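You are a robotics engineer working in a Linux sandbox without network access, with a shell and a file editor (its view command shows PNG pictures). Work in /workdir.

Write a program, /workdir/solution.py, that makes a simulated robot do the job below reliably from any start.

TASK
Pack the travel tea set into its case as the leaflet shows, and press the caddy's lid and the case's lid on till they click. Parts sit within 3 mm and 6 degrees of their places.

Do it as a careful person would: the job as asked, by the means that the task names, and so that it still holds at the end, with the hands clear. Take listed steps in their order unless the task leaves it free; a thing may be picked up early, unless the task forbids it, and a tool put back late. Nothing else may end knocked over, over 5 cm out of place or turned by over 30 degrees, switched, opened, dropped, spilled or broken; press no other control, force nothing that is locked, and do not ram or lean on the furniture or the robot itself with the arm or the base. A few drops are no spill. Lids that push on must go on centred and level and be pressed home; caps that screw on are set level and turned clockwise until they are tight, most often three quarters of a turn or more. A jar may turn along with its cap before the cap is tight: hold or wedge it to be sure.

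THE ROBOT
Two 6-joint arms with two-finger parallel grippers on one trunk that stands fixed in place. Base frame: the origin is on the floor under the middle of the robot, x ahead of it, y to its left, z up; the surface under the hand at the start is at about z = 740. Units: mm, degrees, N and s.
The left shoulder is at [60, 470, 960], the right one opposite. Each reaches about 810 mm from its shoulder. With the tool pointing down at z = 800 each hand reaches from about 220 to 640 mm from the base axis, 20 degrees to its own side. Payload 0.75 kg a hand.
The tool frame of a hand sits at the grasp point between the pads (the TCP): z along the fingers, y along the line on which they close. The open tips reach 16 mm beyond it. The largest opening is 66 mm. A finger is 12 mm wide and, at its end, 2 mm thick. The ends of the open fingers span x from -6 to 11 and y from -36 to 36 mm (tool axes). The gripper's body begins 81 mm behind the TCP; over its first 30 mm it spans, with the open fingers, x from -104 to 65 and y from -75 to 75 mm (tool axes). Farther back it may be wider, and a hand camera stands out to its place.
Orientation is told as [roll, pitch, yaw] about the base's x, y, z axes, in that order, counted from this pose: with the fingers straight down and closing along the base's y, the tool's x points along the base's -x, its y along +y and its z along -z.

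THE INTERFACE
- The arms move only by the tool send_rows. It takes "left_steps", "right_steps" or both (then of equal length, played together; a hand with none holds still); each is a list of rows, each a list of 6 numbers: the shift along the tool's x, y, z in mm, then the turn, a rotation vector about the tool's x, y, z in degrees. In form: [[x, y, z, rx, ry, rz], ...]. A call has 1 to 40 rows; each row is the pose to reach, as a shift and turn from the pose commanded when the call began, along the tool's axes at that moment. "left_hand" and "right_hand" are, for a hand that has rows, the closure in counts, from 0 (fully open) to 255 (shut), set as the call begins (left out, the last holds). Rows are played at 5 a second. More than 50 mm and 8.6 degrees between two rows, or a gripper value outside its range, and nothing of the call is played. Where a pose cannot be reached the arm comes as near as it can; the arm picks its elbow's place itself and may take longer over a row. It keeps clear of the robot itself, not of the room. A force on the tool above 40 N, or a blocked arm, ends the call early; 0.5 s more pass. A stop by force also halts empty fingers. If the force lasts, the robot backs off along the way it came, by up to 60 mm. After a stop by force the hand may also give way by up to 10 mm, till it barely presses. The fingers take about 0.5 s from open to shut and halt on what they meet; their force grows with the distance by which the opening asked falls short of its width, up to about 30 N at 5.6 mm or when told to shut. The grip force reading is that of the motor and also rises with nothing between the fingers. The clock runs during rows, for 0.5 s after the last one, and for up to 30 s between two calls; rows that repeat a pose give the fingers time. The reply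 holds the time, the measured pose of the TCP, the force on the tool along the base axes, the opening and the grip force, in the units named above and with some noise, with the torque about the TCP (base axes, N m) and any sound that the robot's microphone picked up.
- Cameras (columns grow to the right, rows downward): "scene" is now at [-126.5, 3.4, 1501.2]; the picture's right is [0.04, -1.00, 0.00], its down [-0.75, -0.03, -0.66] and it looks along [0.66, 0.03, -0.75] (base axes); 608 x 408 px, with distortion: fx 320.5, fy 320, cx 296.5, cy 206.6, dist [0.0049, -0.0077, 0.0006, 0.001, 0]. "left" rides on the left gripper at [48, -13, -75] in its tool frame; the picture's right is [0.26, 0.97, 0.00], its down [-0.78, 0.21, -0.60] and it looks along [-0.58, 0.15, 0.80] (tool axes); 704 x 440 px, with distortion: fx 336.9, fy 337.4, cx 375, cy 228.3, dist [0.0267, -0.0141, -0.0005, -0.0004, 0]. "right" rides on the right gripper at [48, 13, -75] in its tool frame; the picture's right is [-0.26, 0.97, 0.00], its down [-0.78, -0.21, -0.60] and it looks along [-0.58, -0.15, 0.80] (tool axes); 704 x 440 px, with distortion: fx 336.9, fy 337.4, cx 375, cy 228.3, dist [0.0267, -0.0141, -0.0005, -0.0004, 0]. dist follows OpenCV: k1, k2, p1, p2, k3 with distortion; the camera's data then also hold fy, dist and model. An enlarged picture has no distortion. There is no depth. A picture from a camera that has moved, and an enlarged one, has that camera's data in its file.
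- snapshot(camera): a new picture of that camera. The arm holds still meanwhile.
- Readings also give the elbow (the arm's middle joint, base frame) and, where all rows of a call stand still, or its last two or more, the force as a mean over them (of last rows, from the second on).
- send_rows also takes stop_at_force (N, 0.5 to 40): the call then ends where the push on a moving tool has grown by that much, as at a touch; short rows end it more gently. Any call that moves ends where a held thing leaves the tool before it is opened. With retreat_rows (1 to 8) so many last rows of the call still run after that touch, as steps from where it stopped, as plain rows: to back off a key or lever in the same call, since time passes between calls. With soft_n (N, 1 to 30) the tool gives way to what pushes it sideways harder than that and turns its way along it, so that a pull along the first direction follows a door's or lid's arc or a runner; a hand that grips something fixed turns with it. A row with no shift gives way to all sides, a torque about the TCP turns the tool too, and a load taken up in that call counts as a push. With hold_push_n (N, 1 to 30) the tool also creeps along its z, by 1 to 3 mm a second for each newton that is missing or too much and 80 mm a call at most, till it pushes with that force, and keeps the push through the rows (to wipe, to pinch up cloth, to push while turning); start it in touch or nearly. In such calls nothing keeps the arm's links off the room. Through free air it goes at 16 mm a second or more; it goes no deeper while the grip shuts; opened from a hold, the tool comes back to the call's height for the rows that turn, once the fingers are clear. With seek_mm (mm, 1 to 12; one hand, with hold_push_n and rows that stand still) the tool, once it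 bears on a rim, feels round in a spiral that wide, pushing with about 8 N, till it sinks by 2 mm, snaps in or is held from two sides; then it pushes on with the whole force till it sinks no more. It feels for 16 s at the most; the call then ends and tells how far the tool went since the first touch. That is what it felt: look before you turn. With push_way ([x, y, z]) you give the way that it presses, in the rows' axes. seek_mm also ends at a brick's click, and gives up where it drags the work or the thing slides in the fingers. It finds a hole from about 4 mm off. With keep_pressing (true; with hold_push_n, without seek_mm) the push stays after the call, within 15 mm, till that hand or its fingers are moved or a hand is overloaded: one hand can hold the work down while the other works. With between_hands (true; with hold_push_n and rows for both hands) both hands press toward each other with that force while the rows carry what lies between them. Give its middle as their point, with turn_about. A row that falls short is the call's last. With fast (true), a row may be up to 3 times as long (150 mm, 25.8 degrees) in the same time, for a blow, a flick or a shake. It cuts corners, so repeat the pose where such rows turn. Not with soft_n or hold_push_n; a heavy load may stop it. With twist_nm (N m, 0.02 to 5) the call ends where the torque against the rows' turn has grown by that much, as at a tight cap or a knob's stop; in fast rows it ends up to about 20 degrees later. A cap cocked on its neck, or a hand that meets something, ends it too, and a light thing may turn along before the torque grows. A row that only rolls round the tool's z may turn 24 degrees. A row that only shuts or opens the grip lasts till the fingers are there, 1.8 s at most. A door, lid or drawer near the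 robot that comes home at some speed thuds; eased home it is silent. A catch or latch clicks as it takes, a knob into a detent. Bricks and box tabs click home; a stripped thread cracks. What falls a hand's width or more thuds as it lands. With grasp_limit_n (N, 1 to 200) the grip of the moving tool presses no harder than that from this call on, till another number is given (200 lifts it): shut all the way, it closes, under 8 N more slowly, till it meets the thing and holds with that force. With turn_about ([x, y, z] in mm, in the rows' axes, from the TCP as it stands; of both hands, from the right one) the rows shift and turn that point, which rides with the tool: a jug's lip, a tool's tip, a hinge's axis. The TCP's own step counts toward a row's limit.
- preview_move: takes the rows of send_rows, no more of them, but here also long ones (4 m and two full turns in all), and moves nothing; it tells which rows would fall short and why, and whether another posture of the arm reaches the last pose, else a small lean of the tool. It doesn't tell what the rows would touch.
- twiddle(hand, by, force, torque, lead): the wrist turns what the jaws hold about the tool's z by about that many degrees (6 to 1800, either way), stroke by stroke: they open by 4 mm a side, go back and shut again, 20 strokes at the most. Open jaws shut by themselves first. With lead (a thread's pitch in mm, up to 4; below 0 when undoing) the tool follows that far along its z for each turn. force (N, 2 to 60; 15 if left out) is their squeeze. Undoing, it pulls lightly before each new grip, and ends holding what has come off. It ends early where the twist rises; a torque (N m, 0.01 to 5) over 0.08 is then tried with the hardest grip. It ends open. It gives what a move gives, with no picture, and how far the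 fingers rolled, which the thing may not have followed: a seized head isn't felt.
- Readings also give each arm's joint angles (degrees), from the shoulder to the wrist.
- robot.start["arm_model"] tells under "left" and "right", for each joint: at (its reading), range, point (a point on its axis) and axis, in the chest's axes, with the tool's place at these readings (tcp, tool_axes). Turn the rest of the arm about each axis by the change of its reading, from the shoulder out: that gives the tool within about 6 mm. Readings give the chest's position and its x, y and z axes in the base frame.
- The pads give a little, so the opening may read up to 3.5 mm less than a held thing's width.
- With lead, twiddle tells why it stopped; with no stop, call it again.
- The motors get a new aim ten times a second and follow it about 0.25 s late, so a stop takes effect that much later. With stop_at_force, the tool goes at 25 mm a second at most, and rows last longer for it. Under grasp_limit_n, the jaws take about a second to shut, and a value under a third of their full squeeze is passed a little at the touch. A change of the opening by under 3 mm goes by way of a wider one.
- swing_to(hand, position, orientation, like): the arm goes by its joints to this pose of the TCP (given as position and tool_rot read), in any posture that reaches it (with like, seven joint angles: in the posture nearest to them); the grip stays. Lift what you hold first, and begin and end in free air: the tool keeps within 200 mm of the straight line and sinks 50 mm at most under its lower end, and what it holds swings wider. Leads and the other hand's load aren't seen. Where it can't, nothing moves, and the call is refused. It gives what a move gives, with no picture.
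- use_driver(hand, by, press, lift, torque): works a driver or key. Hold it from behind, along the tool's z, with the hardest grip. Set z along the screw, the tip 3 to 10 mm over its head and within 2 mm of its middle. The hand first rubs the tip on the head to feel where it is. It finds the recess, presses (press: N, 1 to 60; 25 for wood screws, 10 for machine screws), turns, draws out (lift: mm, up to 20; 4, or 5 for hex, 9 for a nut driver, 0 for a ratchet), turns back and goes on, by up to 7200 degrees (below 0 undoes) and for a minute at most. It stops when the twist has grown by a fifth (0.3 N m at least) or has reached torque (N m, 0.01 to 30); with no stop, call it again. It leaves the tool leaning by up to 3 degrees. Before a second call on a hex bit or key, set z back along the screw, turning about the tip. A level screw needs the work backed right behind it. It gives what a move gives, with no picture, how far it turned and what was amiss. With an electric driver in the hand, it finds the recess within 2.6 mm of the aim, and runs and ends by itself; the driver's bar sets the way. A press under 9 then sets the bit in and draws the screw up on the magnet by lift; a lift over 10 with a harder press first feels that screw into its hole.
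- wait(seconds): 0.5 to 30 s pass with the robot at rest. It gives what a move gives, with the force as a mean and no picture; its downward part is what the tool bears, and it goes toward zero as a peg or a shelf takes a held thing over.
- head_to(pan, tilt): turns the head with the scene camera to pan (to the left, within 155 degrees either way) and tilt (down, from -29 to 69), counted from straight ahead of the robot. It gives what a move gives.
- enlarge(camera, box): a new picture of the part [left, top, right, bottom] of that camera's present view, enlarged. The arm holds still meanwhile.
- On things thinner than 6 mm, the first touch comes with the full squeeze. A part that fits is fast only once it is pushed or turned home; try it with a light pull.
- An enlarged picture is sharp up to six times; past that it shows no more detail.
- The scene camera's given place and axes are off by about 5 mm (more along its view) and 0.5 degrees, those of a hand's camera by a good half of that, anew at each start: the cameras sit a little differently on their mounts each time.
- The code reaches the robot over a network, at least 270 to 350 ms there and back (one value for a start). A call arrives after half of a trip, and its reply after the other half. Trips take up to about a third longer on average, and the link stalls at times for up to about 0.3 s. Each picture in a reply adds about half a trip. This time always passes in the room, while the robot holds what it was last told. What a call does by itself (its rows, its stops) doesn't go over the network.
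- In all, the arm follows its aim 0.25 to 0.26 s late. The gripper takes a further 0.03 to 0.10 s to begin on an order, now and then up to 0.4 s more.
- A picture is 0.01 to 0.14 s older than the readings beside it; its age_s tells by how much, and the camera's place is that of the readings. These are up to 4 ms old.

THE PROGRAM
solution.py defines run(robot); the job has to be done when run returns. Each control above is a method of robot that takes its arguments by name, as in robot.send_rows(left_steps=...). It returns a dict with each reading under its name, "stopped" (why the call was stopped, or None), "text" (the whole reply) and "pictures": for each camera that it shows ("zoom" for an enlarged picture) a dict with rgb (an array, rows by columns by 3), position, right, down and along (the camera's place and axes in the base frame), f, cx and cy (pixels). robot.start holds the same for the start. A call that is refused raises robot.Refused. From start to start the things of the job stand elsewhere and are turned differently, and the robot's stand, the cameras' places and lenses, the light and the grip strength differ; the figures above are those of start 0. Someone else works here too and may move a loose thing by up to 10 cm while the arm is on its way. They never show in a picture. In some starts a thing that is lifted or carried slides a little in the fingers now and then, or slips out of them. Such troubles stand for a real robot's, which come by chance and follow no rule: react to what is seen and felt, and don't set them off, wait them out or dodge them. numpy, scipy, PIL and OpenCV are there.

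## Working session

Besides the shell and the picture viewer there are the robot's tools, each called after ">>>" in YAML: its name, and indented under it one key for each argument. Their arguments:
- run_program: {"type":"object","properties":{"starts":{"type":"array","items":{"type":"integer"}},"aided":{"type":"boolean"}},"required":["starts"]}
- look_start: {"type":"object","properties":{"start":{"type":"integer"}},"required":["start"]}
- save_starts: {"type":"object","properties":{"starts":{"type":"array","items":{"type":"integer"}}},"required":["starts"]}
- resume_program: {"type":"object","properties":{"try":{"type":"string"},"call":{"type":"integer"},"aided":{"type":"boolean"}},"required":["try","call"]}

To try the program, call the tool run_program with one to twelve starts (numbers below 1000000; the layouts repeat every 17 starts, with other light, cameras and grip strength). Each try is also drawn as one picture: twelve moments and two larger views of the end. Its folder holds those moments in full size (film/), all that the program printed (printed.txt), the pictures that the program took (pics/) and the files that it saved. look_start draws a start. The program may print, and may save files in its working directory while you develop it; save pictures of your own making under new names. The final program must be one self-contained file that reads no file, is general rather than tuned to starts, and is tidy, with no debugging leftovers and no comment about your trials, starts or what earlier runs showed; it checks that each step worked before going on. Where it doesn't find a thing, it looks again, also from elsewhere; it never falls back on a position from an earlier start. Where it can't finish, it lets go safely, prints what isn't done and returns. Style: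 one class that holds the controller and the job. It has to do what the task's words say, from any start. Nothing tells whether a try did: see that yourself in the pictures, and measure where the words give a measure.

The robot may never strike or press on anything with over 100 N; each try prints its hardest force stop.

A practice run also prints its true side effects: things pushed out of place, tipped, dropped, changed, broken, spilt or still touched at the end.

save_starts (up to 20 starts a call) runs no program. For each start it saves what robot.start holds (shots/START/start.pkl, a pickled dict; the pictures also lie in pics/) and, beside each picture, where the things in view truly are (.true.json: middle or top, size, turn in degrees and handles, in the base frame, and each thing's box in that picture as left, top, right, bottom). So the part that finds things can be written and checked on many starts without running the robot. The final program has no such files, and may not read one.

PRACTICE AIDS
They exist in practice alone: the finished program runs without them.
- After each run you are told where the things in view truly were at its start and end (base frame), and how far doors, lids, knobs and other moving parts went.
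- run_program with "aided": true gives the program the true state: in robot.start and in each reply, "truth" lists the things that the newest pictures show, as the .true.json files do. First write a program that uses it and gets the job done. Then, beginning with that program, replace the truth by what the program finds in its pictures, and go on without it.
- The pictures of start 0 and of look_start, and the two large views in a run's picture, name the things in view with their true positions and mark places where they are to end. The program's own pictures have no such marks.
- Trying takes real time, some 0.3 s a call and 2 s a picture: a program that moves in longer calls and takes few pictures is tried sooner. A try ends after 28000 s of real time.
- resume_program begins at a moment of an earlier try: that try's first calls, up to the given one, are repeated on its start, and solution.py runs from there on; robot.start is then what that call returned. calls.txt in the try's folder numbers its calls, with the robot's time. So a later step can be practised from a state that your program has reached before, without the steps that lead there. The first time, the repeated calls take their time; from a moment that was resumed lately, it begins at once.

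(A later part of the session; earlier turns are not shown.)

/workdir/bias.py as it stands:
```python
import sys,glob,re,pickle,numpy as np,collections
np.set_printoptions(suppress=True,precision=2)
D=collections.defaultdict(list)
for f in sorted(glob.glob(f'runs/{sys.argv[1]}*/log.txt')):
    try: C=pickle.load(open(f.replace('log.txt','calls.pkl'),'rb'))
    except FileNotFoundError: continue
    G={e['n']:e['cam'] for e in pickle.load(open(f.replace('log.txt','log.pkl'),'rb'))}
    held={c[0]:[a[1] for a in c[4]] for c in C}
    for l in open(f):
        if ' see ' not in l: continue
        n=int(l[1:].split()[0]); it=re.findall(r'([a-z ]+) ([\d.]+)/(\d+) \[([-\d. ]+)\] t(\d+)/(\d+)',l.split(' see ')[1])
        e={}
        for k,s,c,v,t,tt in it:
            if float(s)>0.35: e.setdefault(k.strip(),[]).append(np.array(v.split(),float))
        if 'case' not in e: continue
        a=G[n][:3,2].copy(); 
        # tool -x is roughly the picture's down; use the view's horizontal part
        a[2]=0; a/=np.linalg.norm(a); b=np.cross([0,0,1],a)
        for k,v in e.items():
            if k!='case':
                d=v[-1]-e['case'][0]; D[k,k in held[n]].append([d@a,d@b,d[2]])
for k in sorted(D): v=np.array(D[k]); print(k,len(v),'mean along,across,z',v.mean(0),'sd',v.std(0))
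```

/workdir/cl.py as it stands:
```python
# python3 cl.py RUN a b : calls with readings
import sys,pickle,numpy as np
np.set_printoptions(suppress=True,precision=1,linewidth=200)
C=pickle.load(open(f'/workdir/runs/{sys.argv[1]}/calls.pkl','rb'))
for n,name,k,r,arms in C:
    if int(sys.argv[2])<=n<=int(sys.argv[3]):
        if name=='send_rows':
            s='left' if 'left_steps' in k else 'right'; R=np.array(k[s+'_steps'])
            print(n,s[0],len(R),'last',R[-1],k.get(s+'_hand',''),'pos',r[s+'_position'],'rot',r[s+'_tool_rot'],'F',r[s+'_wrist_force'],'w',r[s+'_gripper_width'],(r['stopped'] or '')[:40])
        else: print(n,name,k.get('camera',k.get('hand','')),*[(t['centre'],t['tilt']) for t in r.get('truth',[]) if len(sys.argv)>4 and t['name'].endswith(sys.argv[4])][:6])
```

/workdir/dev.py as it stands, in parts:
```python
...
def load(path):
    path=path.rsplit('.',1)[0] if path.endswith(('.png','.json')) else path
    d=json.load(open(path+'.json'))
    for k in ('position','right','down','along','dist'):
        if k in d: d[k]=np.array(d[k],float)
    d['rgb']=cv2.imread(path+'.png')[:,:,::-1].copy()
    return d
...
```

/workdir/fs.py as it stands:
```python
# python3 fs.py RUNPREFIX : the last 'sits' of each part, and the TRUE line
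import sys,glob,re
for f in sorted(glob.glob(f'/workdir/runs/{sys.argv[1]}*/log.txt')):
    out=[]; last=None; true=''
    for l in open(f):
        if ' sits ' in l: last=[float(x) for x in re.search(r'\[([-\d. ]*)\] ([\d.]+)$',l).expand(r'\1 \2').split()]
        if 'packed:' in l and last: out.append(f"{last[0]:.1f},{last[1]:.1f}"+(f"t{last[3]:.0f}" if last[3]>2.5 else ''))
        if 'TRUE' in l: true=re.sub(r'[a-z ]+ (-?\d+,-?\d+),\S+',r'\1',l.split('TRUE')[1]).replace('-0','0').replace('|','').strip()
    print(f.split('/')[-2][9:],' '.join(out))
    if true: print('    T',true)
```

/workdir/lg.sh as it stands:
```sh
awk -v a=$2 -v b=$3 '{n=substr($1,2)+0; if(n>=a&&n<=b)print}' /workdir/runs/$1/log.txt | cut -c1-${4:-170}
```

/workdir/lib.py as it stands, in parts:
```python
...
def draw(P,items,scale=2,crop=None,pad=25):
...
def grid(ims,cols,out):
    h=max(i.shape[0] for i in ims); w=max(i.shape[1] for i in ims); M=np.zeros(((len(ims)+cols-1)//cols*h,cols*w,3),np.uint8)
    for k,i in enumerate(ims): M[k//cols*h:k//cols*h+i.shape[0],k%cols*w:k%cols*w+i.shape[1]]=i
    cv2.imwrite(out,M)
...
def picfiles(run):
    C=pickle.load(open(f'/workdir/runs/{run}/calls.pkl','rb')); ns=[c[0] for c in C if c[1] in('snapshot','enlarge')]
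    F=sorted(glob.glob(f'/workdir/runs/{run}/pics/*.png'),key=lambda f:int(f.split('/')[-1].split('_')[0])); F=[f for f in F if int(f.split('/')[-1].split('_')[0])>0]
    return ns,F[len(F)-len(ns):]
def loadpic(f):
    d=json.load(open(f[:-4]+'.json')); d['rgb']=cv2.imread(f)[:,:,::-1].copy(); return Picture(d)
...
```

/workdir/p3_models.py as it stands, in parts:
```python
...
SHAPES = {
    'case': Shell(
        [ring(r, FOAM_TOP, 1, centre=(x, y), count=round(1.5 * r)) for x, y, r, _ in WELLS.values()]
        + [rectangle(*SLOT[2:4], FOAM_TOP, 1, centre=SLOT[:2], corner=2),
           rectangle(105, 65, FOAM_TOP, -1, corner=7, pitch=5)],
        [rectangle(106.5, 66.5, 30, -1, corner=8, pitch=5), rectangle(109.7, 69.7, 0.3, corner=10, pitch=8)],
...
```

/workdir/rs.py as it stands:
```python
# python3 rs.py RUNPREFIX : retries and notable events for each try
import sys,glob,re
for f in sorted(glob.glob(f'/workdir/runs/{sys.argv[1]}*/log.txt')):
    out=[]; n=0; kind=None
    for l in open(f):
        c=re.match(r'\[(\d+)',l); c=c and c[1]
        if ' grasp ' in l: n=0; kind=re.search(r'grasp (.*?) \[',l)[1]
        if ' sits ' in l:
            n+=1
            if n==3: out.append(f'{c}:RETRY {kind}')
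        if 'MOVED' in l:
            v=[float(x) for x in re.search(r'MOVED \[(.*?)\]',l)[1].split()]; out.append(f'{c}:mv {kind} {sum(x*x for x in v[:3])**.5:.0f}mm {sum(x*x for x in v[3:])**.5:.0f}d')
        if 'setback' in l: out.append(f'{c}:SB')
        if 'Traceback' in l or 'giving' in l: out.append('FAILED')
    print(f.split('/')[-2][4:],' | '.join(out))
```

>>> run_program:
  starts: [34,35,36,37,38,41,42,44,46,47,48,50]
  aided: true

```text
start 34: the program ran to its end; ended at 1060 s after 613 calls; force stops 0; side effects: none; picture: runs/024_start34/film.png
truly, at the start (base frame, mm): fitted travel case middle [525.0, -20.0, 759.0], turned -90.0 degrees; glass pitcher middle [370.0, -205.0, 767.0], turned -94.0 degrees; travel teapot middle [378.0, -345.0, 763.0], turned -100.0 degrees; china strainer middle [418.0, -506.0, 755.0], turned -179.0 degrees; travel teapot lid middle [352.0, -73.0, 754.0], turned -162.0 degrees; travel cup middle [652.0, 153.0, 755.0], turned 75.0 degrees; travel cup middle [426.0, 393.0, 755.0], turned -159.0 degrees; travel cup middle [524.0, 281.0, 755.0], turned -41.0 degrees; travel cup middle [372.0, 109.0, 755.0], turned -96.0 degrees; travel cup middle [316.0, 384.0, 755.0], turned -176.0 degrees; travel cup middle [522.0, 387.0, 755.0], turned 65.0 degrees; pocket caddy middle [323.0, 227.0, 769.0], turned -166.0 degrees; clay persimmon middle [375.0, 42.0, 755.0], turned 166.0 degrees; bamboo leaf scoop middle [296.0, -252.0, 748.0], turned -100.0 degrees; pocket caddy lid middle [441.0, 250.0, 748.0], turned -180.0 degrees; travel case lid middle [582.0, -300.0, 786.0], turned 158.0 degrees
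truly, at the end (base frame, mm): fitted travel case middle [364.0, 11.0, 759.0], turned -89.0 degrees; bamboo leaf scoop middle [321.0, 67.0, 779.0], turned -89.0 degrees; travel case lid middle [364.0, 12.0, 817.0], turned -89.0 degrees; red tea bar middle [405.0, 695.0, 752.0], turned -3.0 degrees; blue tea bar middle [482.0, 695.0, 752.0], turned 3.0 degrees
[419] setback: the caddy is not where it was

start 35: the program ran to its end; ended at 900 s after 536 calls; force stops 0; side effects: none; picture: runs/024_start35/film.png
truly, at the start (base frame, mm): fitted travel case middle [564.0, 94.0, 759.0], turned 97.0 degrees; glass pitcher middle [362.0, -51.0, 767.0], turned -109.0 degrees; travel teapot middle [377.0, -201.0, 763.0], turned -103.0 degrees; china strainer middle [350.0, -326.0, 755.0], turned 16.0 degrees; travel teapot lid middle [396.0, 48.0, 754.0], turned 180.0 degrees; travel cup middle [482.0, 263.0, 755.0], turned -90.0 degrees; travel cup middle [570.0, 329.0, 755.0], turned -120.0 degrees; travel cup middle [619.0, 483.0, 755.0], turned 176.0 degrees; travel cup middle [437.0, 522.0, 755.0], turned -106.0 degrees; travel cup middle [475.0, 392.0, 755.0], turned 26.0 degrees; travel cup middle [532.0, 522.0, 755.0], turned -86.0 degrees; pocket caddy middle [398.0, 285.0, 769.0], turned -114.0 degrees; clay persimmon middle [328.0, 487.0, 755.0], turned -78.0 degrees; bamboo leaf scoop middle [377.0, 170.0, 748.0], turned -35.0 degrees; pocket caddy lid middle [325.0, 276.0, 748.0], turned 90.0 degrees; travel case lid middle [582.0, -197.0, 786.0], turned 45.0 degrees
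truly, at the end (base frame, mm): fitted travel case middle [366.0, 11.0, 759.0], turned 91.0 degrees; travel teapot middle [346.0, -49.0, 790.0], turned -84.0 degrees; china strainer middle [345.0, -51.0, 793.0], turned 54.0 degrees; travel case lid middle [366.0, 11.0, 817.0], turned 91.0 degrees

start 36: the program ran to its end; ended at 1015 s after 592 calls; force stops 0; side effects: none; picture: runs/024_start36/film.png
truly, at the start (base frame, mm): fitted travel case middle [517.0, 24.0, 759.0], turned -85.0 degrees; glass pitcher middle [390.0, -161.0, 767.0], turned -84.0 degrees; travel teapot middle [404.0, -280.0, 763.0], turned -93.0 degrees; china strainer middle [398.0, -447.0, 755.0], turned 151.0 degrees; travel teapot lid middle [333.0, 2.0, 754.0], turned -83.0 degrees; travel cup middle [384.0, 502.0, 755.0], turned -138.0 degrees; travel cup middle [389.0, 391.0, 755.0], turned -86.0 degrees; travel cup middle [308.0, 402.0, 755.0], turned 15.0 degrees; travel cup middle [647.0, -55.0, 755.0], turned -1.0 degrees; travel cup middle [544.0, 272.0, 755.0], turned 62.0 degrees; travel cup middle [633.0, 291.0, 755.0], turned -125.0 degrees; pocket caddy middle [323.0, 199.0, 769.0], turned -166.0 degrees; clay persimmon middle [485.0, 475.0, 755.0], turned -173.0 degrees; bamboo leaf scoop middle [320.0, -96.0, 748.0], turned -89.0 degrees; pocket caddy lid middle [403.0, 266.0, 748.0], turned 23.0 degrees; travel case lid middle [589.0, -232.0, 786.0], turned 31.0 degrees
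truly, at the end (base frame, mm): fitted travel case middle [370.0, 6.0, 759.0], turned -90.0 degrees; travel teapot middle [390.0, 66.0, 790.0], turned -12.0 degrees; china strainer middle [389.0, 67.0, 793.0], turned -129.0 degrees; travel case lid middle [370.0, 5.0, 817.0], turned 90.0 degrees; red tea bar middle [405.0, 745.0, 752.0], turned -3.0 degrees

start 37: the program ran to its end; ended at 972 s after 570 calls; force stops 0; side effects: none; picture: runs/024_start37/film.png
truly, at the start (base frame, mm): fitted travel case middle [531.0, -22.0, 759.0], turned -91.0 degrees; glass pitcher middle [494.0, -202.0, 767.0], turned 108.0 degrees; travel teapot middle [397.0, -308.0, 763.0], turned -10.0 degrees; china strainer middle [529.0, -475.0, 755.0], turned -154.0 degrees; travel teapot lid middle [369.0, -106.0, 754.0], turned 60.0 degrees; travel cup middle [490.0, 289.0, 755.0], turned -83.0 degrees; travel cup middle [587.0, 396.0, 755.0], turned -10.0 degrees; travel cup middle [495.0, 186.0, 755.0], turned -158.0 degrees; travel cup middle [362.0, 195.0, 755.0], turned -158.0 degrees; travel cup middle [498.0, 474.0, 755.0], turned -157.0 degrees; travel cup middle [492.0, 392.0, 755.0], turned 95.0 degrees; pocket caddy middle [614.0, 288.0, 769.0], turned 88.0 degrees; clay persimmon middle [598.0, 193.0, 755.0], turned -99.0 degrees; bamboo leaf scoop middle [386.0, 313.0, 748.0], turned -50.0 degrees; pocket caddy lid middle [393.0, 86.0, 748.0], turned 103.0 degrees; travel case lid middle [649.0, -277.0, 786.0], turned -95.0 degrees
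truly, at the end (base frame, mm): fitted travel case middle [368.0, 15.0, 759.0], turned -90.0 degrees; travel teapot middle [388.0, 76.0, 790.0], turned 63.0 degrees; china strainer middle [388.0, 76.0, 793.0], turned -64.0 degrees; travel case lid middle [368.0, 16.0, 817.0], turned -90.0 degrees; red tea bar middle [405.0, 695.0, 752.0], turned -3.0 degrees; blue tea bar middle [482.0, 695.0, 752.0], turned 3.0 degrees
[108] setback: the pitcher is not where it was

start 38: the program ran to its end; ended at 1027 s after 622 calls; force stops 0; side effects: none; picture: runs/024_start38/film.png
truly, at the start (base frame, mm): fitted travel case middle [511.0, 57.0, 759.0], turned -93.0 degrees; glass pitcher middle [365.0, -103.0, 767.0], turned 14.0 degrees; travel teapot middle [492.0, -362.0, 763.0], turned 55.0 degrees; china strainer middle [341.0, -394.0, 755.0], turned -95.0 degrees; travel teapot lid middle [315.0, 4.0, 754.0], turned 75.0 degrees; travel cup middle [645.0, 35.0, 755.0], turned -42.0 degrees; travel cup middle [576.0, 419.0, 755.0], turned 155.0 degrees; travel cup middle [417.0, 280.0, 755.0], turned 116.0 degrees; travel cup middle [326.0, 334.0, 755.0], turned 161.0 degrees; travel cup middle [528.0, 322.0, 755.0], turned -28.0 degrees; travel cup middle [419.0, 429.0, 755.0], turned 13.0 degrees; pocket caddy middle [502.0, 238.0, 769.0], turned -165.0 degrees; clay persimmon middle [330.0, 413.0, 755.0], turned 98.0 degrees; bamboo leaf scoop middle [324.0, 116.0, 748.0], turned 123.0 degrees; pocket caddy lid middle [525.0, 519.0, 748.0], turned 65.0 degrees; travel case lid middle [574.0, -189.0, 786.0], turned 176.0 degrees
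truly, at the end (base frame, mm): fitted travel case middle [361.0, 10.0, 759.0], turned -90.0 degrees; glass pitcher middle [380.0, 71.0, 775.0], turned 76.0 degrees; travel teapot middle [379.0, 71.0, 790.0], turned 143.0 degrees; china strainer middle [379.0, 72.0, 793.0], turned 6.0 degrees; travel teapot lid middle [380.0, 72.0, 816.0], turned 74.0 degrees; travel case lid middle [361.0, 10.0, 817.0], turned -90.0 degrees
[121] setback: the pitcher hangs askew in the fingers

start 41: the program ran to its end; ended at 1001 s after 605 calls; force stops 0; side effects: none; picture: runs/024_start41/film.png
truly, at the start (base frame, mm): fitted travel case middle [554.0, 16.0, 759.0], turned -100.0 degrees; glass pitcher middle [465.0, -224.0, 767.0], turned 165.0 degrees; travel teapot middle [369.0, -338.0, 763.0], turned -172.0 degrees; china strainer middle [391.0, -447.0, 755.0], turned -132.0 degrees; travel teapot lid middle [396.0, -109.0, 754.0], turned 154.0 degrees; travel cup middle [321.0, 99.0, 755.0], turned 18.0 degrees; travel cup middle [550.0, 209.0, 755.0], turned 178.0 degrees; travel cup middle [556.0, 303.0, 755.0], turned -170.0 degrees; travel cup middle [544.0, 464.0, 755.0], turned 25.0 degrees; travel cup middle [405.0, 167.0, 755.0], turned 177.0 degrees; travel cup middle [441.0, 322.0, 755.0], turned 169.0 degrees; pocket caddy middle [300.0, -110.0, 769.0], turned 2.0 degrees; clay persimmon middle [372.0, 445.0, 755.0], turned 113.0 degrees; bamboo leaf scoop middle [344.0, 9.0, 748.0], turned -46.0 degrees; pocket caddy lid middle [628.0, 421.0, 748.0], turned -17.0 degrees; travel case lid middle [616.0, -318.0, 786.0], turned -102.0 degrees
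truly, at the end (base frame, mm): fitted travel case middle [367.0, 13.0, 759.0], turned -90.0 degrees; travel teapot middle [386.0, 73.0, 790.0], turned -98.0 degrees; china strainer middle [386.0, 73.0, 793.0], turned -54.0 degrees; travel teapot lid middle [387.0, 72.0, 816.0], turned 167.0 degrees; pocket caddy middle [337.0, -59.0, 777.0], turned -43.0 degrees; travel case lid middle [367.0, 13.0, 817.0], turned -90.0 degrees; red tea bar middle [405.0, 695.0, 752.0], turned -3.0 degrees; blue tea bar middle [482.0, 695.0, 752.0], turned 3.0 degrees
[184] setback: the teapot is not where it was

start 42: the program ran to its end; ended at 851 s after 502 calls; force stops 0; side effects: none; picture: runs/024_start42/film.png
truly, at the start (base frame, mm): fitted travel case middle [459.0, 83.0, 759.0], turned 87.0 degrees; glass pitcher middle [372.0, -157.0, 767.0], turned 40.0 degrees; travel teapot middle [430.0, -357.0, 763.0], turned -104.0 degrees; china strainer middle [303.0, -277.0, 755.0], turned 105.0 degrees; travel teapot lid middle [275.0, 62.0, 754.0], turned 168.0 degrees; travel cup middle [591.0, 487.0, 755.0], turned -14.0 degrees; travel cup middle [375.0, 560.0, 755.0], turned 22.0 degrees; travel cup middle [508.0, 248.0, 755.0], turned 9.0 degrees; travel cup middle [281.0, -30.0, 755.0], turned 85.0 degrees; travel cup middle [472.0, 338.0, 755.0], turned 26.0 degrees; travel cup middle [300.0, 365.0, 755.0], turned 97.0 degrees; pocket caddy middle [378.0, 409.0, 769.0], turned 94.0 degrees; clay persimmon middle [385.0, 303.0, 755.0], turned -46.0 degrees; bamboo leaf scoop middle [353.0, 237.0, 748.0], turned 168.0 degrees; pocket caddy lid middle [551.0, 574.0, 748.0], turned -68.0 degrees; travel case lid middle [585.0,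 -195.0, 786.0], turned -12.0 degrees
truly, at the end (base frame, mm): fitted travel case middle [369.0, 34.0, 759.0], turned 90.0 degrees; travel teapot middle [351.0, -27.0, 790.0], turned -58.0 degrees; china strainer middle [351.0, -27.0, 793.0], turned 121.0 degrees; travel case lid middle [369.0, 34.0, 817.0], turned 90.0 degrees

start 44: the program ran to its end; ended at 958 s after 578 calls; force stops 0; side effects: none; picture: runs/024_start44/film.png
truly, at the start (base frame, mm): fitted travel case middle [556.0, 7.0, 759.0], turned 94.0 degrees; glass pitcher middle [403.0, -211.0, 767.0], turned 139.0 degrees; travel teapot middle [368.0, -336.0, 763.0], turned -76.0 degrees; china strainer middle [471.0, -478.0, 755.0], turned -151.0 degrees; travel teapot lid middle [381.0, -30.0, 754.0], turned 68.0 degrees; travel cup middle [523.0, 176.0, 755.0], turned -103.0 degrees; travel cup middle [317.0, 123.0, 755.0], turned -92.0 degrees; travel cup middle [394.0, 72.0, 755.0], turned 7.0 degrees; travel cup middle [411.0, 183.0, 755.0], turned 43.0 degrees; travel cup middle [467.0, 297.0, 755.0], turned -162.0 degrees; travel cup middle [447.0, 388.0, 755.0], turned 180.0 degrees; pocket caddy middle [341.0, -115.0, 769.0], turned 119.0 degrees; clay persimmon middle [338.0, 404.0, 755.0], turned 52.0 degrees; bamboo leaf scoop middle [634.0, 202.0, 748.0], turned -96.0 degrees; pocket caddy lid middle [587.0, 353.0, 748.0], turned -152.0 degrees; travel case lid middle [621.0, -335.0, 786.0], turned 7.0 degrees
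truly, at the end (base frame, mm): fitted travel case middle [367.0, 9.0, 759.0], turned 91.0 degrees; glass pitcher middle [348.0, -53.0, 775.0], turned 157.0 degrees; travel teapot middle [349.0, -53.0, 790.0], turned -41.0 degrees; china strainer middle [349.0, -53.0, 793.0], turned -87.0 degrees; travel case lid middle [367.0, 9.0, 817.0], turned 91.0 degrees; red tea bar middle [405.0, 695.0, 752.0], turned -3.0 degrees; blue tea bar middle [482.0, 695.0, 752.0], turned 3.0 degrees

start 46: the program ran to its end; ended at 996 s after 605 calls; force stops 0; side effects: none; picture: runs/024_start46/film.png
truly, at the start (base frame, mm): fitted travel case middle [559.0, 38.0, 759.0], turned 90.0 degrees; glass pitcher middle [345.0, -234.0, 767.0], turned -56.0 degrees; travel teapot middle [404.0, -336.0, 763.0], turned 179.0 degrees; china strainer middle [445.0, -443.0, 755.0], turned -99.0 degrees; travel teapot lid middle [399.0, -99.0, 754.0], turned 43.0 degrees; travel cup middle [398.0, 231.0, 755.0], turned -62.0 degrees; travel cup middle [620.0, 428.0, 755.0], turned 86.0 degrees; travel cup middle [501.0, 292.0, 755.0], turned 111.0 degrees; travel cup middle [412.0, 143.0, 755.0], turned -168.0 degrees; travel cup middle [478.0, 426.0, 755.0], turned -63.0 degrees; travel cup middle [532.0, 202.0, 755.0], turned 92.0 degrees; pocket caddy middle [314.0, 290.0, 769.0], turned -67.0 degrees; clay persimmon middle [359.0, 400.0, 755.0], turned 158.0 degrees; bamboo leaf scoop middle [386.0, 65.0, 748.0], turned -8.0 degrees; pocket caddy lid middle [330.0, 131.0, 748.0], turned -22.0 degrees; travel case lid middle [631.0, -225.0, 786.0], turned -161.0 degrees
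truly, at the end (base frame, mm): fitted travel case middle [369.0, 13.0, 759.0], turned 91.0 degrees; travel case lid middle [369.0, 13.0, 816.0], turned -90.0 degrees; red tea bar middle [405.0, 695.0, 752.0], turned -3.0 degrees; blue tea bar middle [482.0, 695.0, 752.0], turned 3.0 degrees
[210] setback: the teapot lid is not where it was

start 47: the program ran to its end; ended at 1124 s after 659 calls; force stops 0; side effects: none; picture: runs/024_start47/film.png
truly, at the start (base frame, mm): fitted travel case middle [558.0, 63.0, 759.0], turned 100.0 degrees; glass pitcher middle [431.0, -369.0, 767.0], turned 78.0 degrees; travel teapot middle [331.0, -9.0, 763.0], turned -89.0 degrees; china strainer middle [334.0, -376.0, 755.0], turned 175.0 degrees; travel teapot lid middle [352.0, 110.0, 754.0], turned 49.0 degrees; travel cup middle [550.0, 244.0, 755.0], turned -103.0 degrees; travel cup middle [402.0, 429.0, 755.0], turned -2.0 degrees; travel cup middle [546.0, 575.0, 755.0], turned -61.0 degrees; travel cup middle [573.0, 354.0, 755.0], turned -122.0 degrees; travel cup middle [414.0, 299.0, 755.0], turned 166.0 degrees; travel cup middle [510.0, 476.0, 755.0], turned -76.0 degrees; pocket caddy middle [606.0, 441.0, 769.0], turned 161.0 degrees; clay persimmon middle [404.0, 193.0, 755.0], turned 176.0 degrees; bamboo leaf scoop middle [383.0, -110.0, 748.0], turned -81.0 degrees; pocket caddy lid middle [338.0, 256.0, 748.0], turned 1.0 degrees; travel case lid middle [619.0, -267.0, 786.0], turned -118.0 degrees
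truly, at the end (base frame, mm): fitted travel case middle [371.0, 12.0, 759.0], turned 90.0 degrees; travel case lid middle [371.0, 11.0, 817.0], turned -90.0 degrees
[289] setback: the cup slipped out of the fingers
[302] setback: the cup is not where it was
[335] setback: the cup does not sit right
[407] setback: the cup is not where it was
[602] setback: the case lid slipped out of the fingers
[603] setback: stopped in row 1 (right hand): the held thing left the tool;

start 48: the program ran to its end; ended at 1122 s after 649 calls; force stops 0; side effects: none; picture: runs/024_start48/film.png
truly, at the start (base frame, mm): fitted travel case middle [567.0, 12.0, 759.0], turned -167.0 degrees; glass pitcher middle [299.0, -49.0, 767.0], turned -104.0 degrees; travel teapot middle [336.0, -200.0, 763.0], turned -137.0 degrees; china strainer middle [376.0, -343.0, 755.0], turned -124.0 degrees; travel teapot lid middle [291.0, 66.0, 754.0], turned -107.0 degrees; travel cup middle [286.0, 317.0, 755.0], turned 13.0 degrees; travel cup middle [409.0, 172.0, 755.0], turned -73.0 degrees; travel cup middle [544.0, 348.0, 755.0], turned 57.0 degrees; travel cup middle [412.0, 346.0, 755.0], turned 125.0 degrees; travel cup middle [546.0, 450.0, 755.0], turned 110.0 degrees; travel cup middle [452.0, 526.0, 755.0], turned -86.0 degrees; pocket caddy middle [555.0, 163.0, 769.0], turned -25.0 degrees; clay persimmon middle [366.0, 493.0, 755.0], turned -69.0 degrees; bamboo leaf scoop middle [304.0, 229.0, 748.0], turned -32.0 degrees; pocket caddy lid middle [282.0, 439.0, 748.0], turned 70.0 degrees; travel case lid middle [558.0, -183.0, 786.0], turned -173.0 degrees
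truly, at the end (base frame, mm): fitted travel case middle [368.0, 12.0, 759.0], turned -89.0 degrees; travel case lid middle [368.0, 12.0, 817.0], turned -89.0 degrees
[154] setback: the teapot slipped out of the fingers
[155] setback: stopped in row 1 (right hand): the held thing left the tool; 
[253] setback: the teapot lid does not sit right

start 50: the program ran to its end; ended at 933 s after 559 calls; force stops 0; side effects: none; picture: runs/024_start50/film.png
truly, at the start (base frame, mm): fitted travel case middle [553.0, 14.0, 759.0], turned -100.0 degrees; glass pitcher middle [367.0, -435.0, 767.0], turned 17.0 degrees; travel teapot middle [342.0, -233.0, 763.0], turned -62.0 degrees; china strainer middle [554.0, -174.0, 755.0], turned 74.0 degrees; travel teapot lid middle [319.0, -101.0, 754.0], turned -179.0 degrees; travel cup middle [324.0, 278.0, 755.0], turned 13.0 degrees; travel cup middle [602.0, 212.0, 755.0], turned 22.0 degrees; travel cup middle [367.0, 166.0, 755.0], turned 122.0 degrees; travel cup middle [406.0, -113.0, 755.0], turned 112.0 degrees; travel cup middle [402.0, 379.0, 755.0], turned -144.0 degrees; travel cup middle [509.0, 294.0, 755.0], turned -71.0 degrees; pocket caddy middle [523.0, 206.0, 769.0], turned -89.0 degrees; clay persimmon middle [590.0, 415.0, 755.0], turned -88.0 degrees; bamboo leaf scoop middle [380.0, 27.0, 748.0], turned 34.0 degrees; pocket caddy lid middle [514.0, 378.0, 748.0], turned -41.0 degrees; travel case lid middle [541.0, -383.0, 786.0], turned -178.0 degrees
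truly, at the end (base frame, mm): fitted travel case middle [362.0, 12.0, 759.0], turned -91.0 degrees; travel case lid middle [363.0, 12.0, 817.0], turned -91.0 degrees; red tea bar middle [405.0, 695.0, 752.0], turned -3.0 degrees; blue tea bar middle [482.0, 695.0, 752.0], turned 3.0 degrees
[450] setback: the scoop is not where it was
```

```bash
cd /workdir; python3 rs.py 024; python3 fs.py 024; grep -c HEARD runs/024*/log.txt | tr '\n' ' '; grep -h HEARD runs/024*/log.txt | cut -d' ' -f5- | sort | uniq -c
```

```text
start34 241:mv cup 2mm 4d | 419:SB | 470:RETRY caddy | 582:mv case lid 10mm 0d
start35 
start36 265:RETRY cup
start37 108:SB | 538:mv case lid 5mm 0d
start38 121:SB | 500:RETRY caddy lid
start41 184:SB | 471:RETRY caddy
start42 
start44 104:mv cup 3mm 0d
start46 210:SB | 588:RETRY case lid
start47 153:mv teapot 4mm 4d | 289:SB | 302:SB | 335:SB | 346:RETRY cup | 407:SB | 602:SB | 603:SB
start48 154:SB | 155:SB | 253:mv teapot lid 6mm 6d | 253:SB | 264:RETRY teapot lid | 343:mv cup 4mm 6d | 493:RETRY caddy
start50 450:SB
34 0.4,-0.5 -1.1,0.5 -0.1,-1.0 -0.6,0.9 -0.4,0.4 -0.8,0.1 -0.3,0.5 -0.6,0.6 -1.1,0.4 -0.7,-0.1 -0.6,0.1 -0.3,0.3 -0.2,0.5 -0.3,-0.3 -0.1,0.4
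    T -1,1 -1,0 0,-1 -1,0 -1,-1 0,0 0,1 -1,0 0,0 -1,0 0,0 -1,0 -1,0
35 0.9,0.0 -0.9,-0.0 -0.0,-0.4 -0.1,-0.5 -0.5,0.0 -0.6,0.7 0.5,0.1 -0.1,-0.3 -0.4,0.3 -0.8,0.7 -0.8,0.7 1.8,-0.5 -1.1,0.4 -0.1,0.7 -0.2,0.3
    T 0,0 0,1 -1,2 0,2 0,1 1,1 0,1 0,1 0,0 1,1 0,1 1,1 1,1 0,1
36 -0.5,0.8 -1.4,-0.5 -0.1,0.1 -0.6,-0.1 -1.8,-0.6 -1.2,0.4 -1.6,-0.7 -0.5,0.0 -1.0,-0.1 -0.9,0.4 -0.4,0.6 -0.6,0.2 -0.3,-0.0 -0.4,0.1 -0.4,0.2
    T 1,0 1,0 0,-2 1,-2 0,-1 1,-1 0,-1 1,-1 0,-1 0,0 0,0 0,-1 1,0 0,0
37 -0.9,0.2 -0.2,-0.7 -0.6,0.0 0.5,1.2 1.1,0.3 -0.4,1.2 -0.0,0.8 0.4,0.9 -0.7,0.5 0.3,1.2 -0.4,-0.4 -0.9,0.5 0.5,-0.6 -0.2,-0.5 -0.0,0.4
    T 0,0 0,0 0,0 -1,0 -1,0 -1,0 -2,0 -1,1 -2,0 -2,1 0,1 0,-1 0,0 0,1
38 -0.3,0.3 -0.1,-1.6 -2.0,1.6 -0.1,0.2 0.1,-1.0 0.5,-0.8 0.4,-1.5 -0.6,1.3 0.6,-0.7 -0.1,0.8 -0.4,0.0 -1.1,0.1 -0.1,0.3 -0.6,0.3 -0.7,-0.4
    T 0,-2 0,-2 -1,-2 -1,-2 -1,0 -1,0 1,0 1,1 -2,0 1,1 0,1 0,-1 0,-1 0,1
41 -0.3,-0.1 0.7,-0.6 -2.4,0.3 0.2,-1.5 0.2,-0.7 0.0,-0.7 0.2,-1.4 0.2,-1.0 -0.7,-0.6 -0.6,-0.1 -0.1,0.5 -1.0,0.1 -0.1,0.4 0.4,-0.9 0.3,-0.0
    T 1,0 1,-2 1,-2 2,0 2,0 2,0 1,-1 0,-2 2,0 1,-1 0,0 1,0 -1,0 0,0
42 0.6,-1.5 1.3,0.3 1.1,0.4 1.3,-0.7 0.9,-0.6 0.1,-0.3 0.1,0.2 0.5,-0.0 0.2,0.2 1.3,-0.5 0.1,-0.1 -0.2,0.0 0.4,-0.8 -0.5,-0.1 -0.1,0.3
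    T 0,-2 0,-2 0,-2 0,-2 0,0 -1,-1 -1,0 -1,0 0,0 0,0 0,0 -1,1 -1,-1 0,0
44 0.2,0.4 -0.6,-0.2 1.9,-1.1 0.0,0.4 0.1,1.1 -0.3,0.8 -0.5,0.5 -0.3,0.5 0.2,0.1 -0.4,-0.1 -1.1,0.3 -0.9,0.1 -0.3,-0.1 -0.6,0.0 -0.4,-0.1
    T -1,0 -1,-1 -1,-1 -1,-1 1,1 1,0 0,1 1,1 0,2 0,3 0,0 0,1 -1,0 0,0
46 1.7,-0.2 0.4,-0.5 1.9,0.7 0.1,-0.3 -0.6,-0.0 -0.7,0.1 -0.4,-0.0 -1.0,-1.1 -1.3,-0.1 -1.3,-0.4 -0.2,-0.1 0.0,-0.4 0.5,0.5 -0.6,0.3 -0.4,-0.8
    T 0,1 -1,0 -1,-1 0,1 0,1 0,1 -1,0 0,1 0,0 -1,0 0,1 0,0 -1,0
47 1.4,0.1 0.7,0.6 0.5,-0.3 1.7,-0.3 1.4,-0.0 1.2,0.3 1.5,0.3 0.1,0.3 1.0,0.8 -0.3,-0.1 -0.5,0.7 -0.5,-0.0 -0.0,-0.2 0.6,-0.2 0.3,1.9
    T 0,0 0,-2 -1,-2 -1,-4 0,-1 0,0 0,1 0,-2 0,-1 0,-1 0,1 -1,-1 -1,0 0,1
48 -0.0,-0.7 -1.0,-1.0 -1.6,1.4 0.6,-1.3 -0.9,0.9t3 -0.5,1.1 -0.5,-0.1 -0.4,0.2 0.4,-1.0 0.2,-1.0 -0.4,0.5 -1.6,0.2 -0.3,-0.7 -1.0,0.3 -0.0,0.7
    T 0,1 1,-1 0,-1 1,-1 -1,0 0,-1 0,0 1,0 1,1 1,1 0,0 0,-1 1,-1 0,0
50 -0.0,-0.3 1.1,-0.3 -0.2,-0.6 -0.0,-0.4 0.6,-0.3 0.4,-1.0 1.5,-1.3 1.1,-1.6 0.3,-0.2 1.2,-1.5 -0.7,0.7 -0.9,0.7 0.7,-0.4 0.2,0.3 -0.3,-0.1
    T 0,-1 1,-1 2,0 1,1 1,2 0,1 0,1 1,2 0,1 0,0 0,0 0,1 0,0
runs/024_start34/log.txt:2 runs/024_start35/log.txt:2 runs/024_start36/log.txt:2 runs/024_start37/log.txt:2 runs/024_start38/log.txt:2 runs/024_start41/log.txt:2 runs/024_start42/log.txt:2 runs/024_start44/log.txt:2 runs/024_start46/log.txt:2 runs/024_start47/log.txt:2 runs/024_start48/log.txt:2 runs/024_start50/log.txt:2      24 HEARD snap
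```

```bash
cd /workdir; bash lg.sh 024_start34 450 471 150; bash lg.sh 024_start41 448 472 150 | grep -v ' see '; bash lg.sh 024_start48 470 494 150| grep -v ' see '; echo; bash lg.sh 024_start38 465 501 150; echo; bash lg.sh 024_start46 560 606 150
```

```text
[453 781s]   lower 20 [ 0.9 -0.5  8.4 -0.4 -0.2 -0.1]
[454 781s]     see case 0.68/86 [ 3.  1.2 -0.8] t0/0 | caddy 0.53/111 [1.7 1.9 0.2] t0/1
[454 781s]   sits caddy [ 0.3  0.  28.5] 0.4
[456 783s]     see case 0.69/80 [ 2.4 1. -0.9] t0/0 | caddy 0.50/135 [ 1.3 1.2 -0.2] t0/1
[464 797s]   lower 20 [ 0.6  1.   1.   0.  -0.  -0. ]
[465 799s]   lower 0.5 [ 1.   0.5  0.9  0.  -0.1 -0. ]
[466 799s]     see case 0.68/81 [ 2.7 1.2 -0.8] t0/0 | caddy 0.51/111 [ 2.  1.5 -0.2] t1/1
[466 799s]   sits caddy [-0.2  1.1  1.2] 1.0
[470 804s]     see case 0.68/166 [ 2.7 0.9 -0.9] t0/0 | caddy 0.60/115 [ 2.8 0.7 -2.2] t0/0
[470 804s]   sits caddy [-0.6  0.1 -0.7] 0.5
[470 804s] packed: caddy
[470 804s]   grasp caddy lid [445. 249.] left lean 5 cost 17
[458 751s]   lower 20 [ 0.6  1.   7.8  0.3 -0.2  0. ]
[459 751s]   sits caddy [ 1.3  1.1 27.5] 0.6
[465 760s]   lower 20 [-0.5 -0.5 -0.9 -0.1  0.   0. ]
[466 762s]   lower 0.5 [ 0.2  0.9  0.5  0.  -0.   0.1]
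[467 762s]   sits caddy [1.  0.7 0.7] 0.3
[471 767s]   sits caddy [-0.1  0.5 -0.4] 1.0
[471 767s] packed: caddy
[471 767s]   grasp caddy lid [633. 419.] left lean 10 cost 15
[481 829s]   lower 20 [ 1.4 -3.3  7.9 -0.9 -0.5 -0.2]
[482 829s]   sits caddy [ 1.6 -4.9 29.3] 1.7
[487 837s]   lower 20 [ 0.7  0.  -2.8  0.1  0.3 -0.1]
[488 839s]   lower 0.5 [-0.4  0.4 -0.7  0.1  0.1  0.1]
[489 839s]   sits caddy [-0.3  1.3  0.7] 0.8
[493 845s]   sits caddy [-0.4  0.5 -0.9] 0.4
[493 845s] packed: caddy
[493 845s]   grasp caddy lid [281. 439.] left lean 5 cost 20

[466 768s]     see caddy lid 0.68/183 [ 1.5 3.4 -0. ] t0/0
[468 771s]     see caddy lid 0.68/179 [1.4 3.5 0.1] t0/0
[473 780s]    width 44.4
[475 782s]     see caddy lid 0.69/163 [0.8 3.8 0.3] t0/0
[477 788s]     see caddy none | case 0.74/117 [5.4 0.5 0.6] t0/0 | caddy lid 0.72/162 [6. 0.3 0.9] t0/0
[479 790s]     see case 0.74/95 [5.3 0.8 0.6] t0/0 | caddy 0.65/27 [6.3 0.6 0.4] t1/0 | caddy lid 0.71/160 [6.1 0.6 1.1] t0/0
[487 803s]   lower 0.0 [ 0.4 -0.8  1.3 -0.1 -0.1  0.1]
[488 803s]     see case 0.74/93 [5.1 0.8 0.6] t0/0 | caddy 0.60/24 [5.8 1.2 0.5] t1/1 | caddy lid 0.72/150 [6.2 0.7 0.6] t6/6
[488 803s]   sits caddy lid [-0.9 -0.2  1.6] 5.6
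[490 805s]     see case 0.73/87 [5.4 0.7 0.5] t0/0 | caddy 0.65/28 [6.2 0.1 0.6] t1/1 | caddy lid 0.74/150 [5.8 0.9 0.5] t1/0
[494 812s]   lower 0.0 [ 0.5 -0.5  3.3 -0.1 -0.1 -0.1]
[495 813s]   press 4 [-1.7  0.4 -3.2 -0.   0.4  0. ] [1.7, -5.0, 7.3]
[496 813s]     see case 0.73/87 [5.3 0.7 0.5] t0/0 | caddy 0.58/18 [6. 1.1 0.7] t1/0 | caddy lid 0.72/149 [6. 1. 1.2] t3/3
[496 813s]   sits caddy lid [-1.2  0.1  0.2] 3.3
[500 818s]     see case 0.70/148 [5.5 0.7 0.5] t0/0 | caddy lid 0.70/183 [6.6 1.3 1.2] t0/0
[500 818s]   sits caddy lid [-1.1  0.1  0.3] 0.2

[560 924s]   sits case lid [0.1 1.7 3.5] 1.6
[562 927s]     see case 0.60/138 [ 0.3 -2.3 0.7] t0/0 | case lid 0.64/154 [ 0.8 -2.6 0.4] t2/2 | case lid 0.60/146 [ 0. -2.8 0.6] t1/1
[571 941s]   lower 0.0 [ 0.7  3.6  8.2  1.1 -0.2  0. ]
[572 943s]   press 4 [-1.9 -0.4 -2.4 -0.4 -0.3  0.6] [3.9, 7.9, 10.1]
[573 943s]     see case 0.68/138 [-0. -2.4 1. ] t0/0 | case lid 0.66/154 [ 0.1 -2.4 0. ] t0/1 | case lid 0.55/146 [-0. -2.6 0.2] t0/1
[574 943s]   sits case lid [-0.8  1.6  6.5] 0.5
[576 946s]     see case 0.68/138 [-0. -2.5 1.1] t0/0 | case lid 0.62/153 [-0.2 -2.8 0.6] t1/1 | case lid 0.60/146 [ 0.6 -2.9 0.6] t1/1
[585 960s]   lower 0.0 [ 0.4  3.7  8.9  1.1 -0.3 -0.1]
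[586 961s]   press 4 [-1.1 -3.4 -7.9 -1.2  0.2  0.2] [2.2, 4.0, 7.1]
[587 961s]     see case 0.69/138 [-0. -2.4 1.1] t0/0 | case lid 0.68/154 [-0.5 -3.5 -0.4] t1/1 | case lid 0.60/147 [ 0.2 -2.8 0.5] t0/0
[588 961s]   sits case lid [-0.1 -0.4  0.4] 0.4
[592 968s]     see case 0.67/76 [ 0. -2.4 1. ] t0/0 | case lid 0.65/154 [ 0.2 -2.6 0.4] t0/0 | case none | case lid 0.71/226 [-0.3 -3.2 0.4] t0/0
[592 968s]   sits case lid [-0.4 -0.8  0.4] 0.3
[596 977s]     see case lid 0.68/222 [-0.4 -3.2 0.6] t0/0
[600 985s]   press 8 [ 0.3 -0.1 -0.2 -0.  -0.1  0. ] [-2.6, 4.3, 15.0]
[601 987s]   HEARD snap
[601 987s]   press 14 [-0.2  0.4 -1.3 -0.1 -0.2  0. ] [-4.3, 6.2, 15.4]
[602 989s]   press 19 [-0.1  0.4 -1.3 -0.1 -0.3  0. ] [3.5, -7.5, 25.1]
[603 991s] packed: case lid
[605 996s]   end
```

```bash
cd /workdir; bash lg.sh 024_start47 283 347 150; echo; bash lg.sh 024_start47 596 620 150; python3 cl.py 024_start47 600 604 | cut -c1-200; echo; bash lg.sh 024_start48 240 266 150
```

```text
[286 505s]    width 50.4
[288 506s]     see cup 0.65/60 [-3.2 -0.3 1. ] t1/0
[289 510s]   STOPPED stopped in row 8 (left hand): the held thing left the tool; the commanded pose is now the measured one
[289 510s] setback: the cup slipped out of the fingers
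[298 514s]     identify 10 lost [] case 0.77/291 [-1.5 -1.8 -2.1] t0/0 | persimmon 0.76/72 [-2.3 -1. -0.1] t0/0
[298 514s]   grasp cup [568. 344.] left lean 0 cost 0
[300 524s]     see cup 0.82/72 [-2.2 -0.4 0.2] t0/0
[302 527s]     see cup 0.05/72 [-72.2 16.6  0.2] t0/0
[302 527s] setback: the cup is not where it was
[311 533s]     identify 10 lost [] case 0.77/293 [-1.6 -2. -2. ] t0/0 | cup 0.77/90 [-2.5 -0.4 0. ] t0/0
[311 533s]   grasp cup [638. 327.] left lean 10 cost 18
[313 543s]     see cup 0.79/90 [-2.7 -0.3 0.2] t0/0
[315 546s]     see cup 0.76/72 [-2.8 -0.2 0.4] t0/0
[321 556s]    width 49.0
[323 558s]     see cup 0.49/77 [-0.6 0.3 -1. ] t1/1
[325 563s]     see cup 0.77/17 [-1.4 -1.2 -2.3] t1/0 | case 0.75/137 [-1.6 -2.2 -2.5] t0/0 | cup 0.63/77 [-1.2 -3.1 -3.9] t2/1
[327 566s]     see case 0.72/125 [-1.4 -1.9 -2.7] t0/0 | cup 0.85/32 [-1.2 -1.2 -2.7] t1/0 | cup 0.65/75 [-0.7 -2.3 -4. ] t1/1
[330 572s]   lower 7.2 [ 0.1  0.1  0.4  0.  -0.  -0.1]
[331 572s]     see case 0.70/114 [-1.4 -2. -2.8] t0/0 | cup 0.88/28 [-1.2 -1.3 -2.8] t1/0 | cup 0.69/75 [-0.3 -2.9 -4.2] t1/1
[331 572s]   sits cup [1.3 0.4 7.5] 0.6
[335 578s]     see case 0.74/202 [-1.3 -2.2 -2.9] t0/0 | cup 0.83/84 [-0.9 -2.3 -3.3] t0/0
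[335 578s]   sits cup [ 2.5 -0.8 -0.4] 0.5
[335 578s] setback: the cup does not sit right
[344 584s]     identify 9 lost [] case 0.75/291 [-1.2 -2. -2.6] t0/0 | persimmon 0.76/72 [-2.5 -1.1 -0.1] t0/0
[346 596s]   sits cup [ 2.8 -0.5 -1.1] 0.4
[346 596s]   grasp cup [339.  21.] left lean 0 cost 0

[596 1014s]     see case lid 0.65/194 [-1.7 -1.1 -0.9] t0/0
[601 1023s]    width 17.4
[602 1025s] setback: the case lid slipped out of the fingers
[603 1026s]   STOPPED stopped in row 1 (right hand): the held thing left the tool; the commanded pose is now the measured one
[603 1026s] setback: stopped in row 1 (right hand): the held thing left the tool; the commanded pose is now the measured one
[612 1031s]     identify 2 lost [] case 0.67/244 [-2.3 -2.2 -0.7] t0/0 | case lid 0.60/293 [-3. -0.8 -0. ] t0/0
[612 1031s]   grasp case lid [ 615. -268.] right lean 5 cost 16
[614 1040s]     see case lid 0.69/228 [-2.3 -1. -0.2] t0/0
[616 1043s]     see case lid 0.67/193 [-2.6 -1.2 -0.4] t0/0
600 r 3 last [-2.9 -1.1 -9.6  0.6 -0.7 -0.1]  pos [621.2, -264.1, 830.6] rot [0.4, -5.4, 62.2] F [14.7, 6.4, -0.5] w 44.1 
601 r 2 last [0. 0. 0. 0. 0. 0.] 255 pos [621.1, -264.1, 830.5] rot [0.4, -5.4, 62.2] F [13.4, 4.9, 0.2] w 17.4 
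602 r 5 last [ -4.7  -1.1 -32.4   0.4  -0.8  -0. ]  pos [623.2, -263.3, 863.8] rot [-0.4, -6.3, 62.4] F [15.7, 5.5, 1.5] w 0.0 
603 r 3 last [ 1.  -0.4  1.1  0.   0.3 -0.1]  pos [623.6, -263.2, 865.0] rot [-0.4, -6.3, 62.5] F [-14.5, -5.3, -1.5] w 0.0 stopped in row 1 (right hand): the held 
604 r 14 last [ 266.3  161.3 -258.5    2.8    4.5   62.2] 0 pos [343.1, -448.9, 1091.3] rot [1.4, -1.6, 0.3] F [4.1, -0.6, 1.4] w 65.9 

[240 434s]     see strainer none | case 0.81/88 [-3. -1.5 -0.1] t1/0 | teapot lid 0.55/71 [-2.3 -2.2 0.2] t1/1
[242 437s]     see case 0.71/93 [-2.7 -2. -0.3] t0/0 | strainer none | teapot lid 0.57/71 [-2.5 -2.6 -0.6] t2/1
[247 446s]   lower 0.5 [ 1.  -0.8  4.  -0.3 -0.4 -0.1]
[248 447s]   press 4 [-0.8  0.9 -2.3  0.   0.  -0. ] [4.6, -5.0, 15.5]
[249 447s]     see case 0.70/90 [-2.5 -1.7 -0.5] t0/0 | strainer none | teapot lid 0.55/71 [-2.3 -1.7 -1.1] t1/6
[249 447s]   sits teapot lid [ 1.3 -2.6  2.1] 1.3
[253 453s]   MOVED [-2.   4.8 -2.4 -4.5 -3.4 -2.5] 0.5391333602012613 0.6414687108084595
[253 453s]     see case 0.76/176 [-3.2 -1.7 -0.6] t0/0 | teapot lid 0.64/96 [-3.3 -1.8 1.4] t6/6
[253 453s]   sits teapot lid [ 1.2 -2.9  4.7] 6.0
[253 453s] setback: the teapot lid does not sit right
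[262 459s]     identify 12 lost [] case 0.81/333 [-3.1 -1.6 -0.3] t0/0 | scoop 0.79/167 [-2.2 -1.  0.4] t0/0
[264 470s]   sits teapot lid [ 1.3 -2.6  4.1] 5.0
[264 470s]   grasp teapot lid [384.  69.] left lean 0 cost 0
[266 474s]     see case 0.82/120 [-3.1 -1.6 -0.2] t0/0 | teapot lid 0.70/96 [-3.1 -1.5 1.1] t5/6 | teapot lid 0.62/96 [-3.2 -1.5 1.4] t6/6
```

```bash
cd /workdir; python3 cl.py 024_start47 286 293 cup | cut -c1-250; bash lg.sh 024_start47 276 286 150; grep -h 'STOPPED\|slipped' runs/0{18,19,20,21,22,23,24}*/log.txt | cut -c1-110
```

```text
286 l 2 last [0. 0. 0. 0. 0. 0.] 255 pos [577.7, 351.0, 778.3] rot [3.4, -0.7, -16.8] F [0.2, -0.3, 0.7] w 50.4 
287 l 5 last [ -3.6   2.7 -34.8  -0.1  -0.9  -0.2]  pos [577.5, 351.4, 803.5] rot [3.5, -0.8, -16.8] F [-0.2, 0.2, -2.7] w 50.4 
288 snapshot left ([339.0, 84.0, 769.0], 0) ([402.0, 429.0, 755.0], 0) ([546.0, 575.0, 755.0], 0) ([574.0, 354.0, 780.0], 0) ([339.0, 23.0, 769.0], 0) ([510.0, 476.0, 755.0], 0)
289 l 15 last [ 152.6 -370.3  -70.8    2.2   -1.4   44.1]  pos [496.7, 247.3, 856.7] rot [3.9, -1.3, -31.8] F [-7.5, 7.0, 0.7] w 0.0 stopped in row 8 (left hand): the held t
290 l 12 last [ 229.9  115.1 -235.    -0.8    0.8  -32.4] 0 pos [350.7, 457.2, 1088.2] rot [3.0, -2.0, 1.2] F [-0.1, 0.4, -2.9] w 66.1 
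291 swing_to left ([339.0, 84.0, 769.0], 0) ([402.0, 429.0, 755.0], 0) ([546.0, 575.0, 755.0], 0) ([570.0, 344.0, 755.0], 0) ([339.0, 23.0, 769.0], 0) ([510.0, 476.0, 755.0], 0)
292 snapshot scene ([339.0, 84.0, 769.0], 0) ([402.0, 429.0, 755.0], 0) ([546.0, 575.0, 755.0], 0) ([570.0, 344.0, 755.0], 0) ([339.0, 23.0, 769.0], 0) ([510.0, 476.0, 755.0], 0)
293 enlarge scene ([339.0, 84.0, 769.0], 0) ([402.0, 429.0, 755.0], 0) ([546.0, 575.0, 755.0], 0) ([570.0, 344.0, 755.0], 0) ([339.0, 23.0, 769.0], 0) ([510.0, 476.0, 755.0], 0)
[278 490s]     see case 0.72/207 [-2.6 -1.5 -1.9] t0/0 | cup 0.82/72 [-2.8 -1.4 -2.2] t0/0
[278 490s]   sits cup [ 1.2  0.3 -0.8] 0.2
[278 490s] packed: cup
[278 490s]   grasp cup [571. 353.] left lean 0 cost 0
[280 494s]     see cup 0.81/72 [-1.9 -1.  0.3] t0/0
[282 497s]     see cup 0.73/72 [-2.2 -0.7 0.6] t0/0
[286 505s]    width 50.4
[615 970s] setback: the case lid slipped out of the fingers
[616 971s]   STOPPED stopped in row 1 (right hand): the held thing left the tool; the commanded pose is now th
[643 1006s]   STOPPED stopped in row 8 (right hand): the held thing left the tool; the commanded pose is now t
[643 1006s] setback: the case lid slipped out of the fingers
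[643 1006s] giving up (the case lid slipped out of the fingers); not done: case lid
[145 265s]   STOPPED stopped in row 8 (right hand): the held thing left the tool; the commanded pose is now th
[145 265s] setback: the strainer slipped out of the fingers
[35 78s]   STOPPED stopped in row 12 (right hand): the force on the tool passed its limit at 50 N (the reading
[354 612s]   STOPPED stopped in row 5 (left hand): the held thing left the tool; the commanded pose is now the
[354 612s] setback: the cup slipped out of the fingers
[32 75s]   STOPPED stopped in row 9 (left hand): the held thing left the tool; the commanded pose is now the m
[32 75s] setback: the teapot lid slipped out of the fingers
[289 510s]   STOPPED stopped in row 8 (left hand): the held thing left the tool; the commanded pose is now the
[289 510s] setback: the cup slipped out of the fingers
[602 1025s] setback: the case lid slipped out of the fingers
[603 1026s]   STOPPED stopped in row 1 (right hand): the held thing left the tool; the commanded pose is now t
[154 292s] setback: the teapot slipped out of the fingers
[155 293s]   STOPPED stopped in row 1 (right hand): the held thing left the tool; the commanded pose is now th
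```

```bash
cd /workdir; python3 bias.py 024 | grep 'caddy\|cup\|teapot'; python3 - <<'E'
from lib import *
ims=[]
for run,ns in (('024_start34',[454,470]),('024_start41',[459]),('024_start48',[482])):
    L=pickle.load(open(f'runs/{run}/log.pkl','rb')); F=dict(zip(*picfiles(run)))
    for n in ns:
        e=[x for x in L if x['n']==n and x['kind']=='caddy'][-1]; P=loadpic(F[n])
        ims.append(draw(P,[(SHAPES['caddy'],e['fit'],(0,255,0))],3,crop=600))
grid(ims,2,'v/a.png')
E
```

```text
('caddy', False) 35 mean along,across,z [ 0.15  0.1  -0.54] sd [0.64 0.42 0.51]
('caddy', True) 42 mean along,across,z [ 0.15  0.05 -0.01] sd [0.84 0.41 0.72]
('caddy lid', False) 12 mean along,across,z [0.04 0.07 0.23] sd [0.61 0.44 0.31]
('caddy lid', True) 38 mean along,across,z [0.12 0.   0.17] sd [0.6  0.47 0.41]
('cup', False) 74 mean along,across,z [-0.12  0.02  0.13] sd [0.42 0.7  0.38]
('cup', True) 221 mean along,across,z [0.   0.11 0.19] sd [0.83 0.59 0.6 ]
('teapot', False) 46 mean along,across,z [ 0.   -0.17 -0.15] sd [0.52 0.55 0.2 ]
('teapot', True) 36 mean along,across,z [-0.13  0.11  0.03] sd [0.66 0.78 0.88]
('teapot lid', False) 14 mean along,across,z [0.44 0.03 0.44] sd [0.64 0.52 0.75]
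('teapot lid', True) 39 mean along,across,z [ 0.29 -0.06  0.84] sd [0.45 0.63 0.6 ]
```

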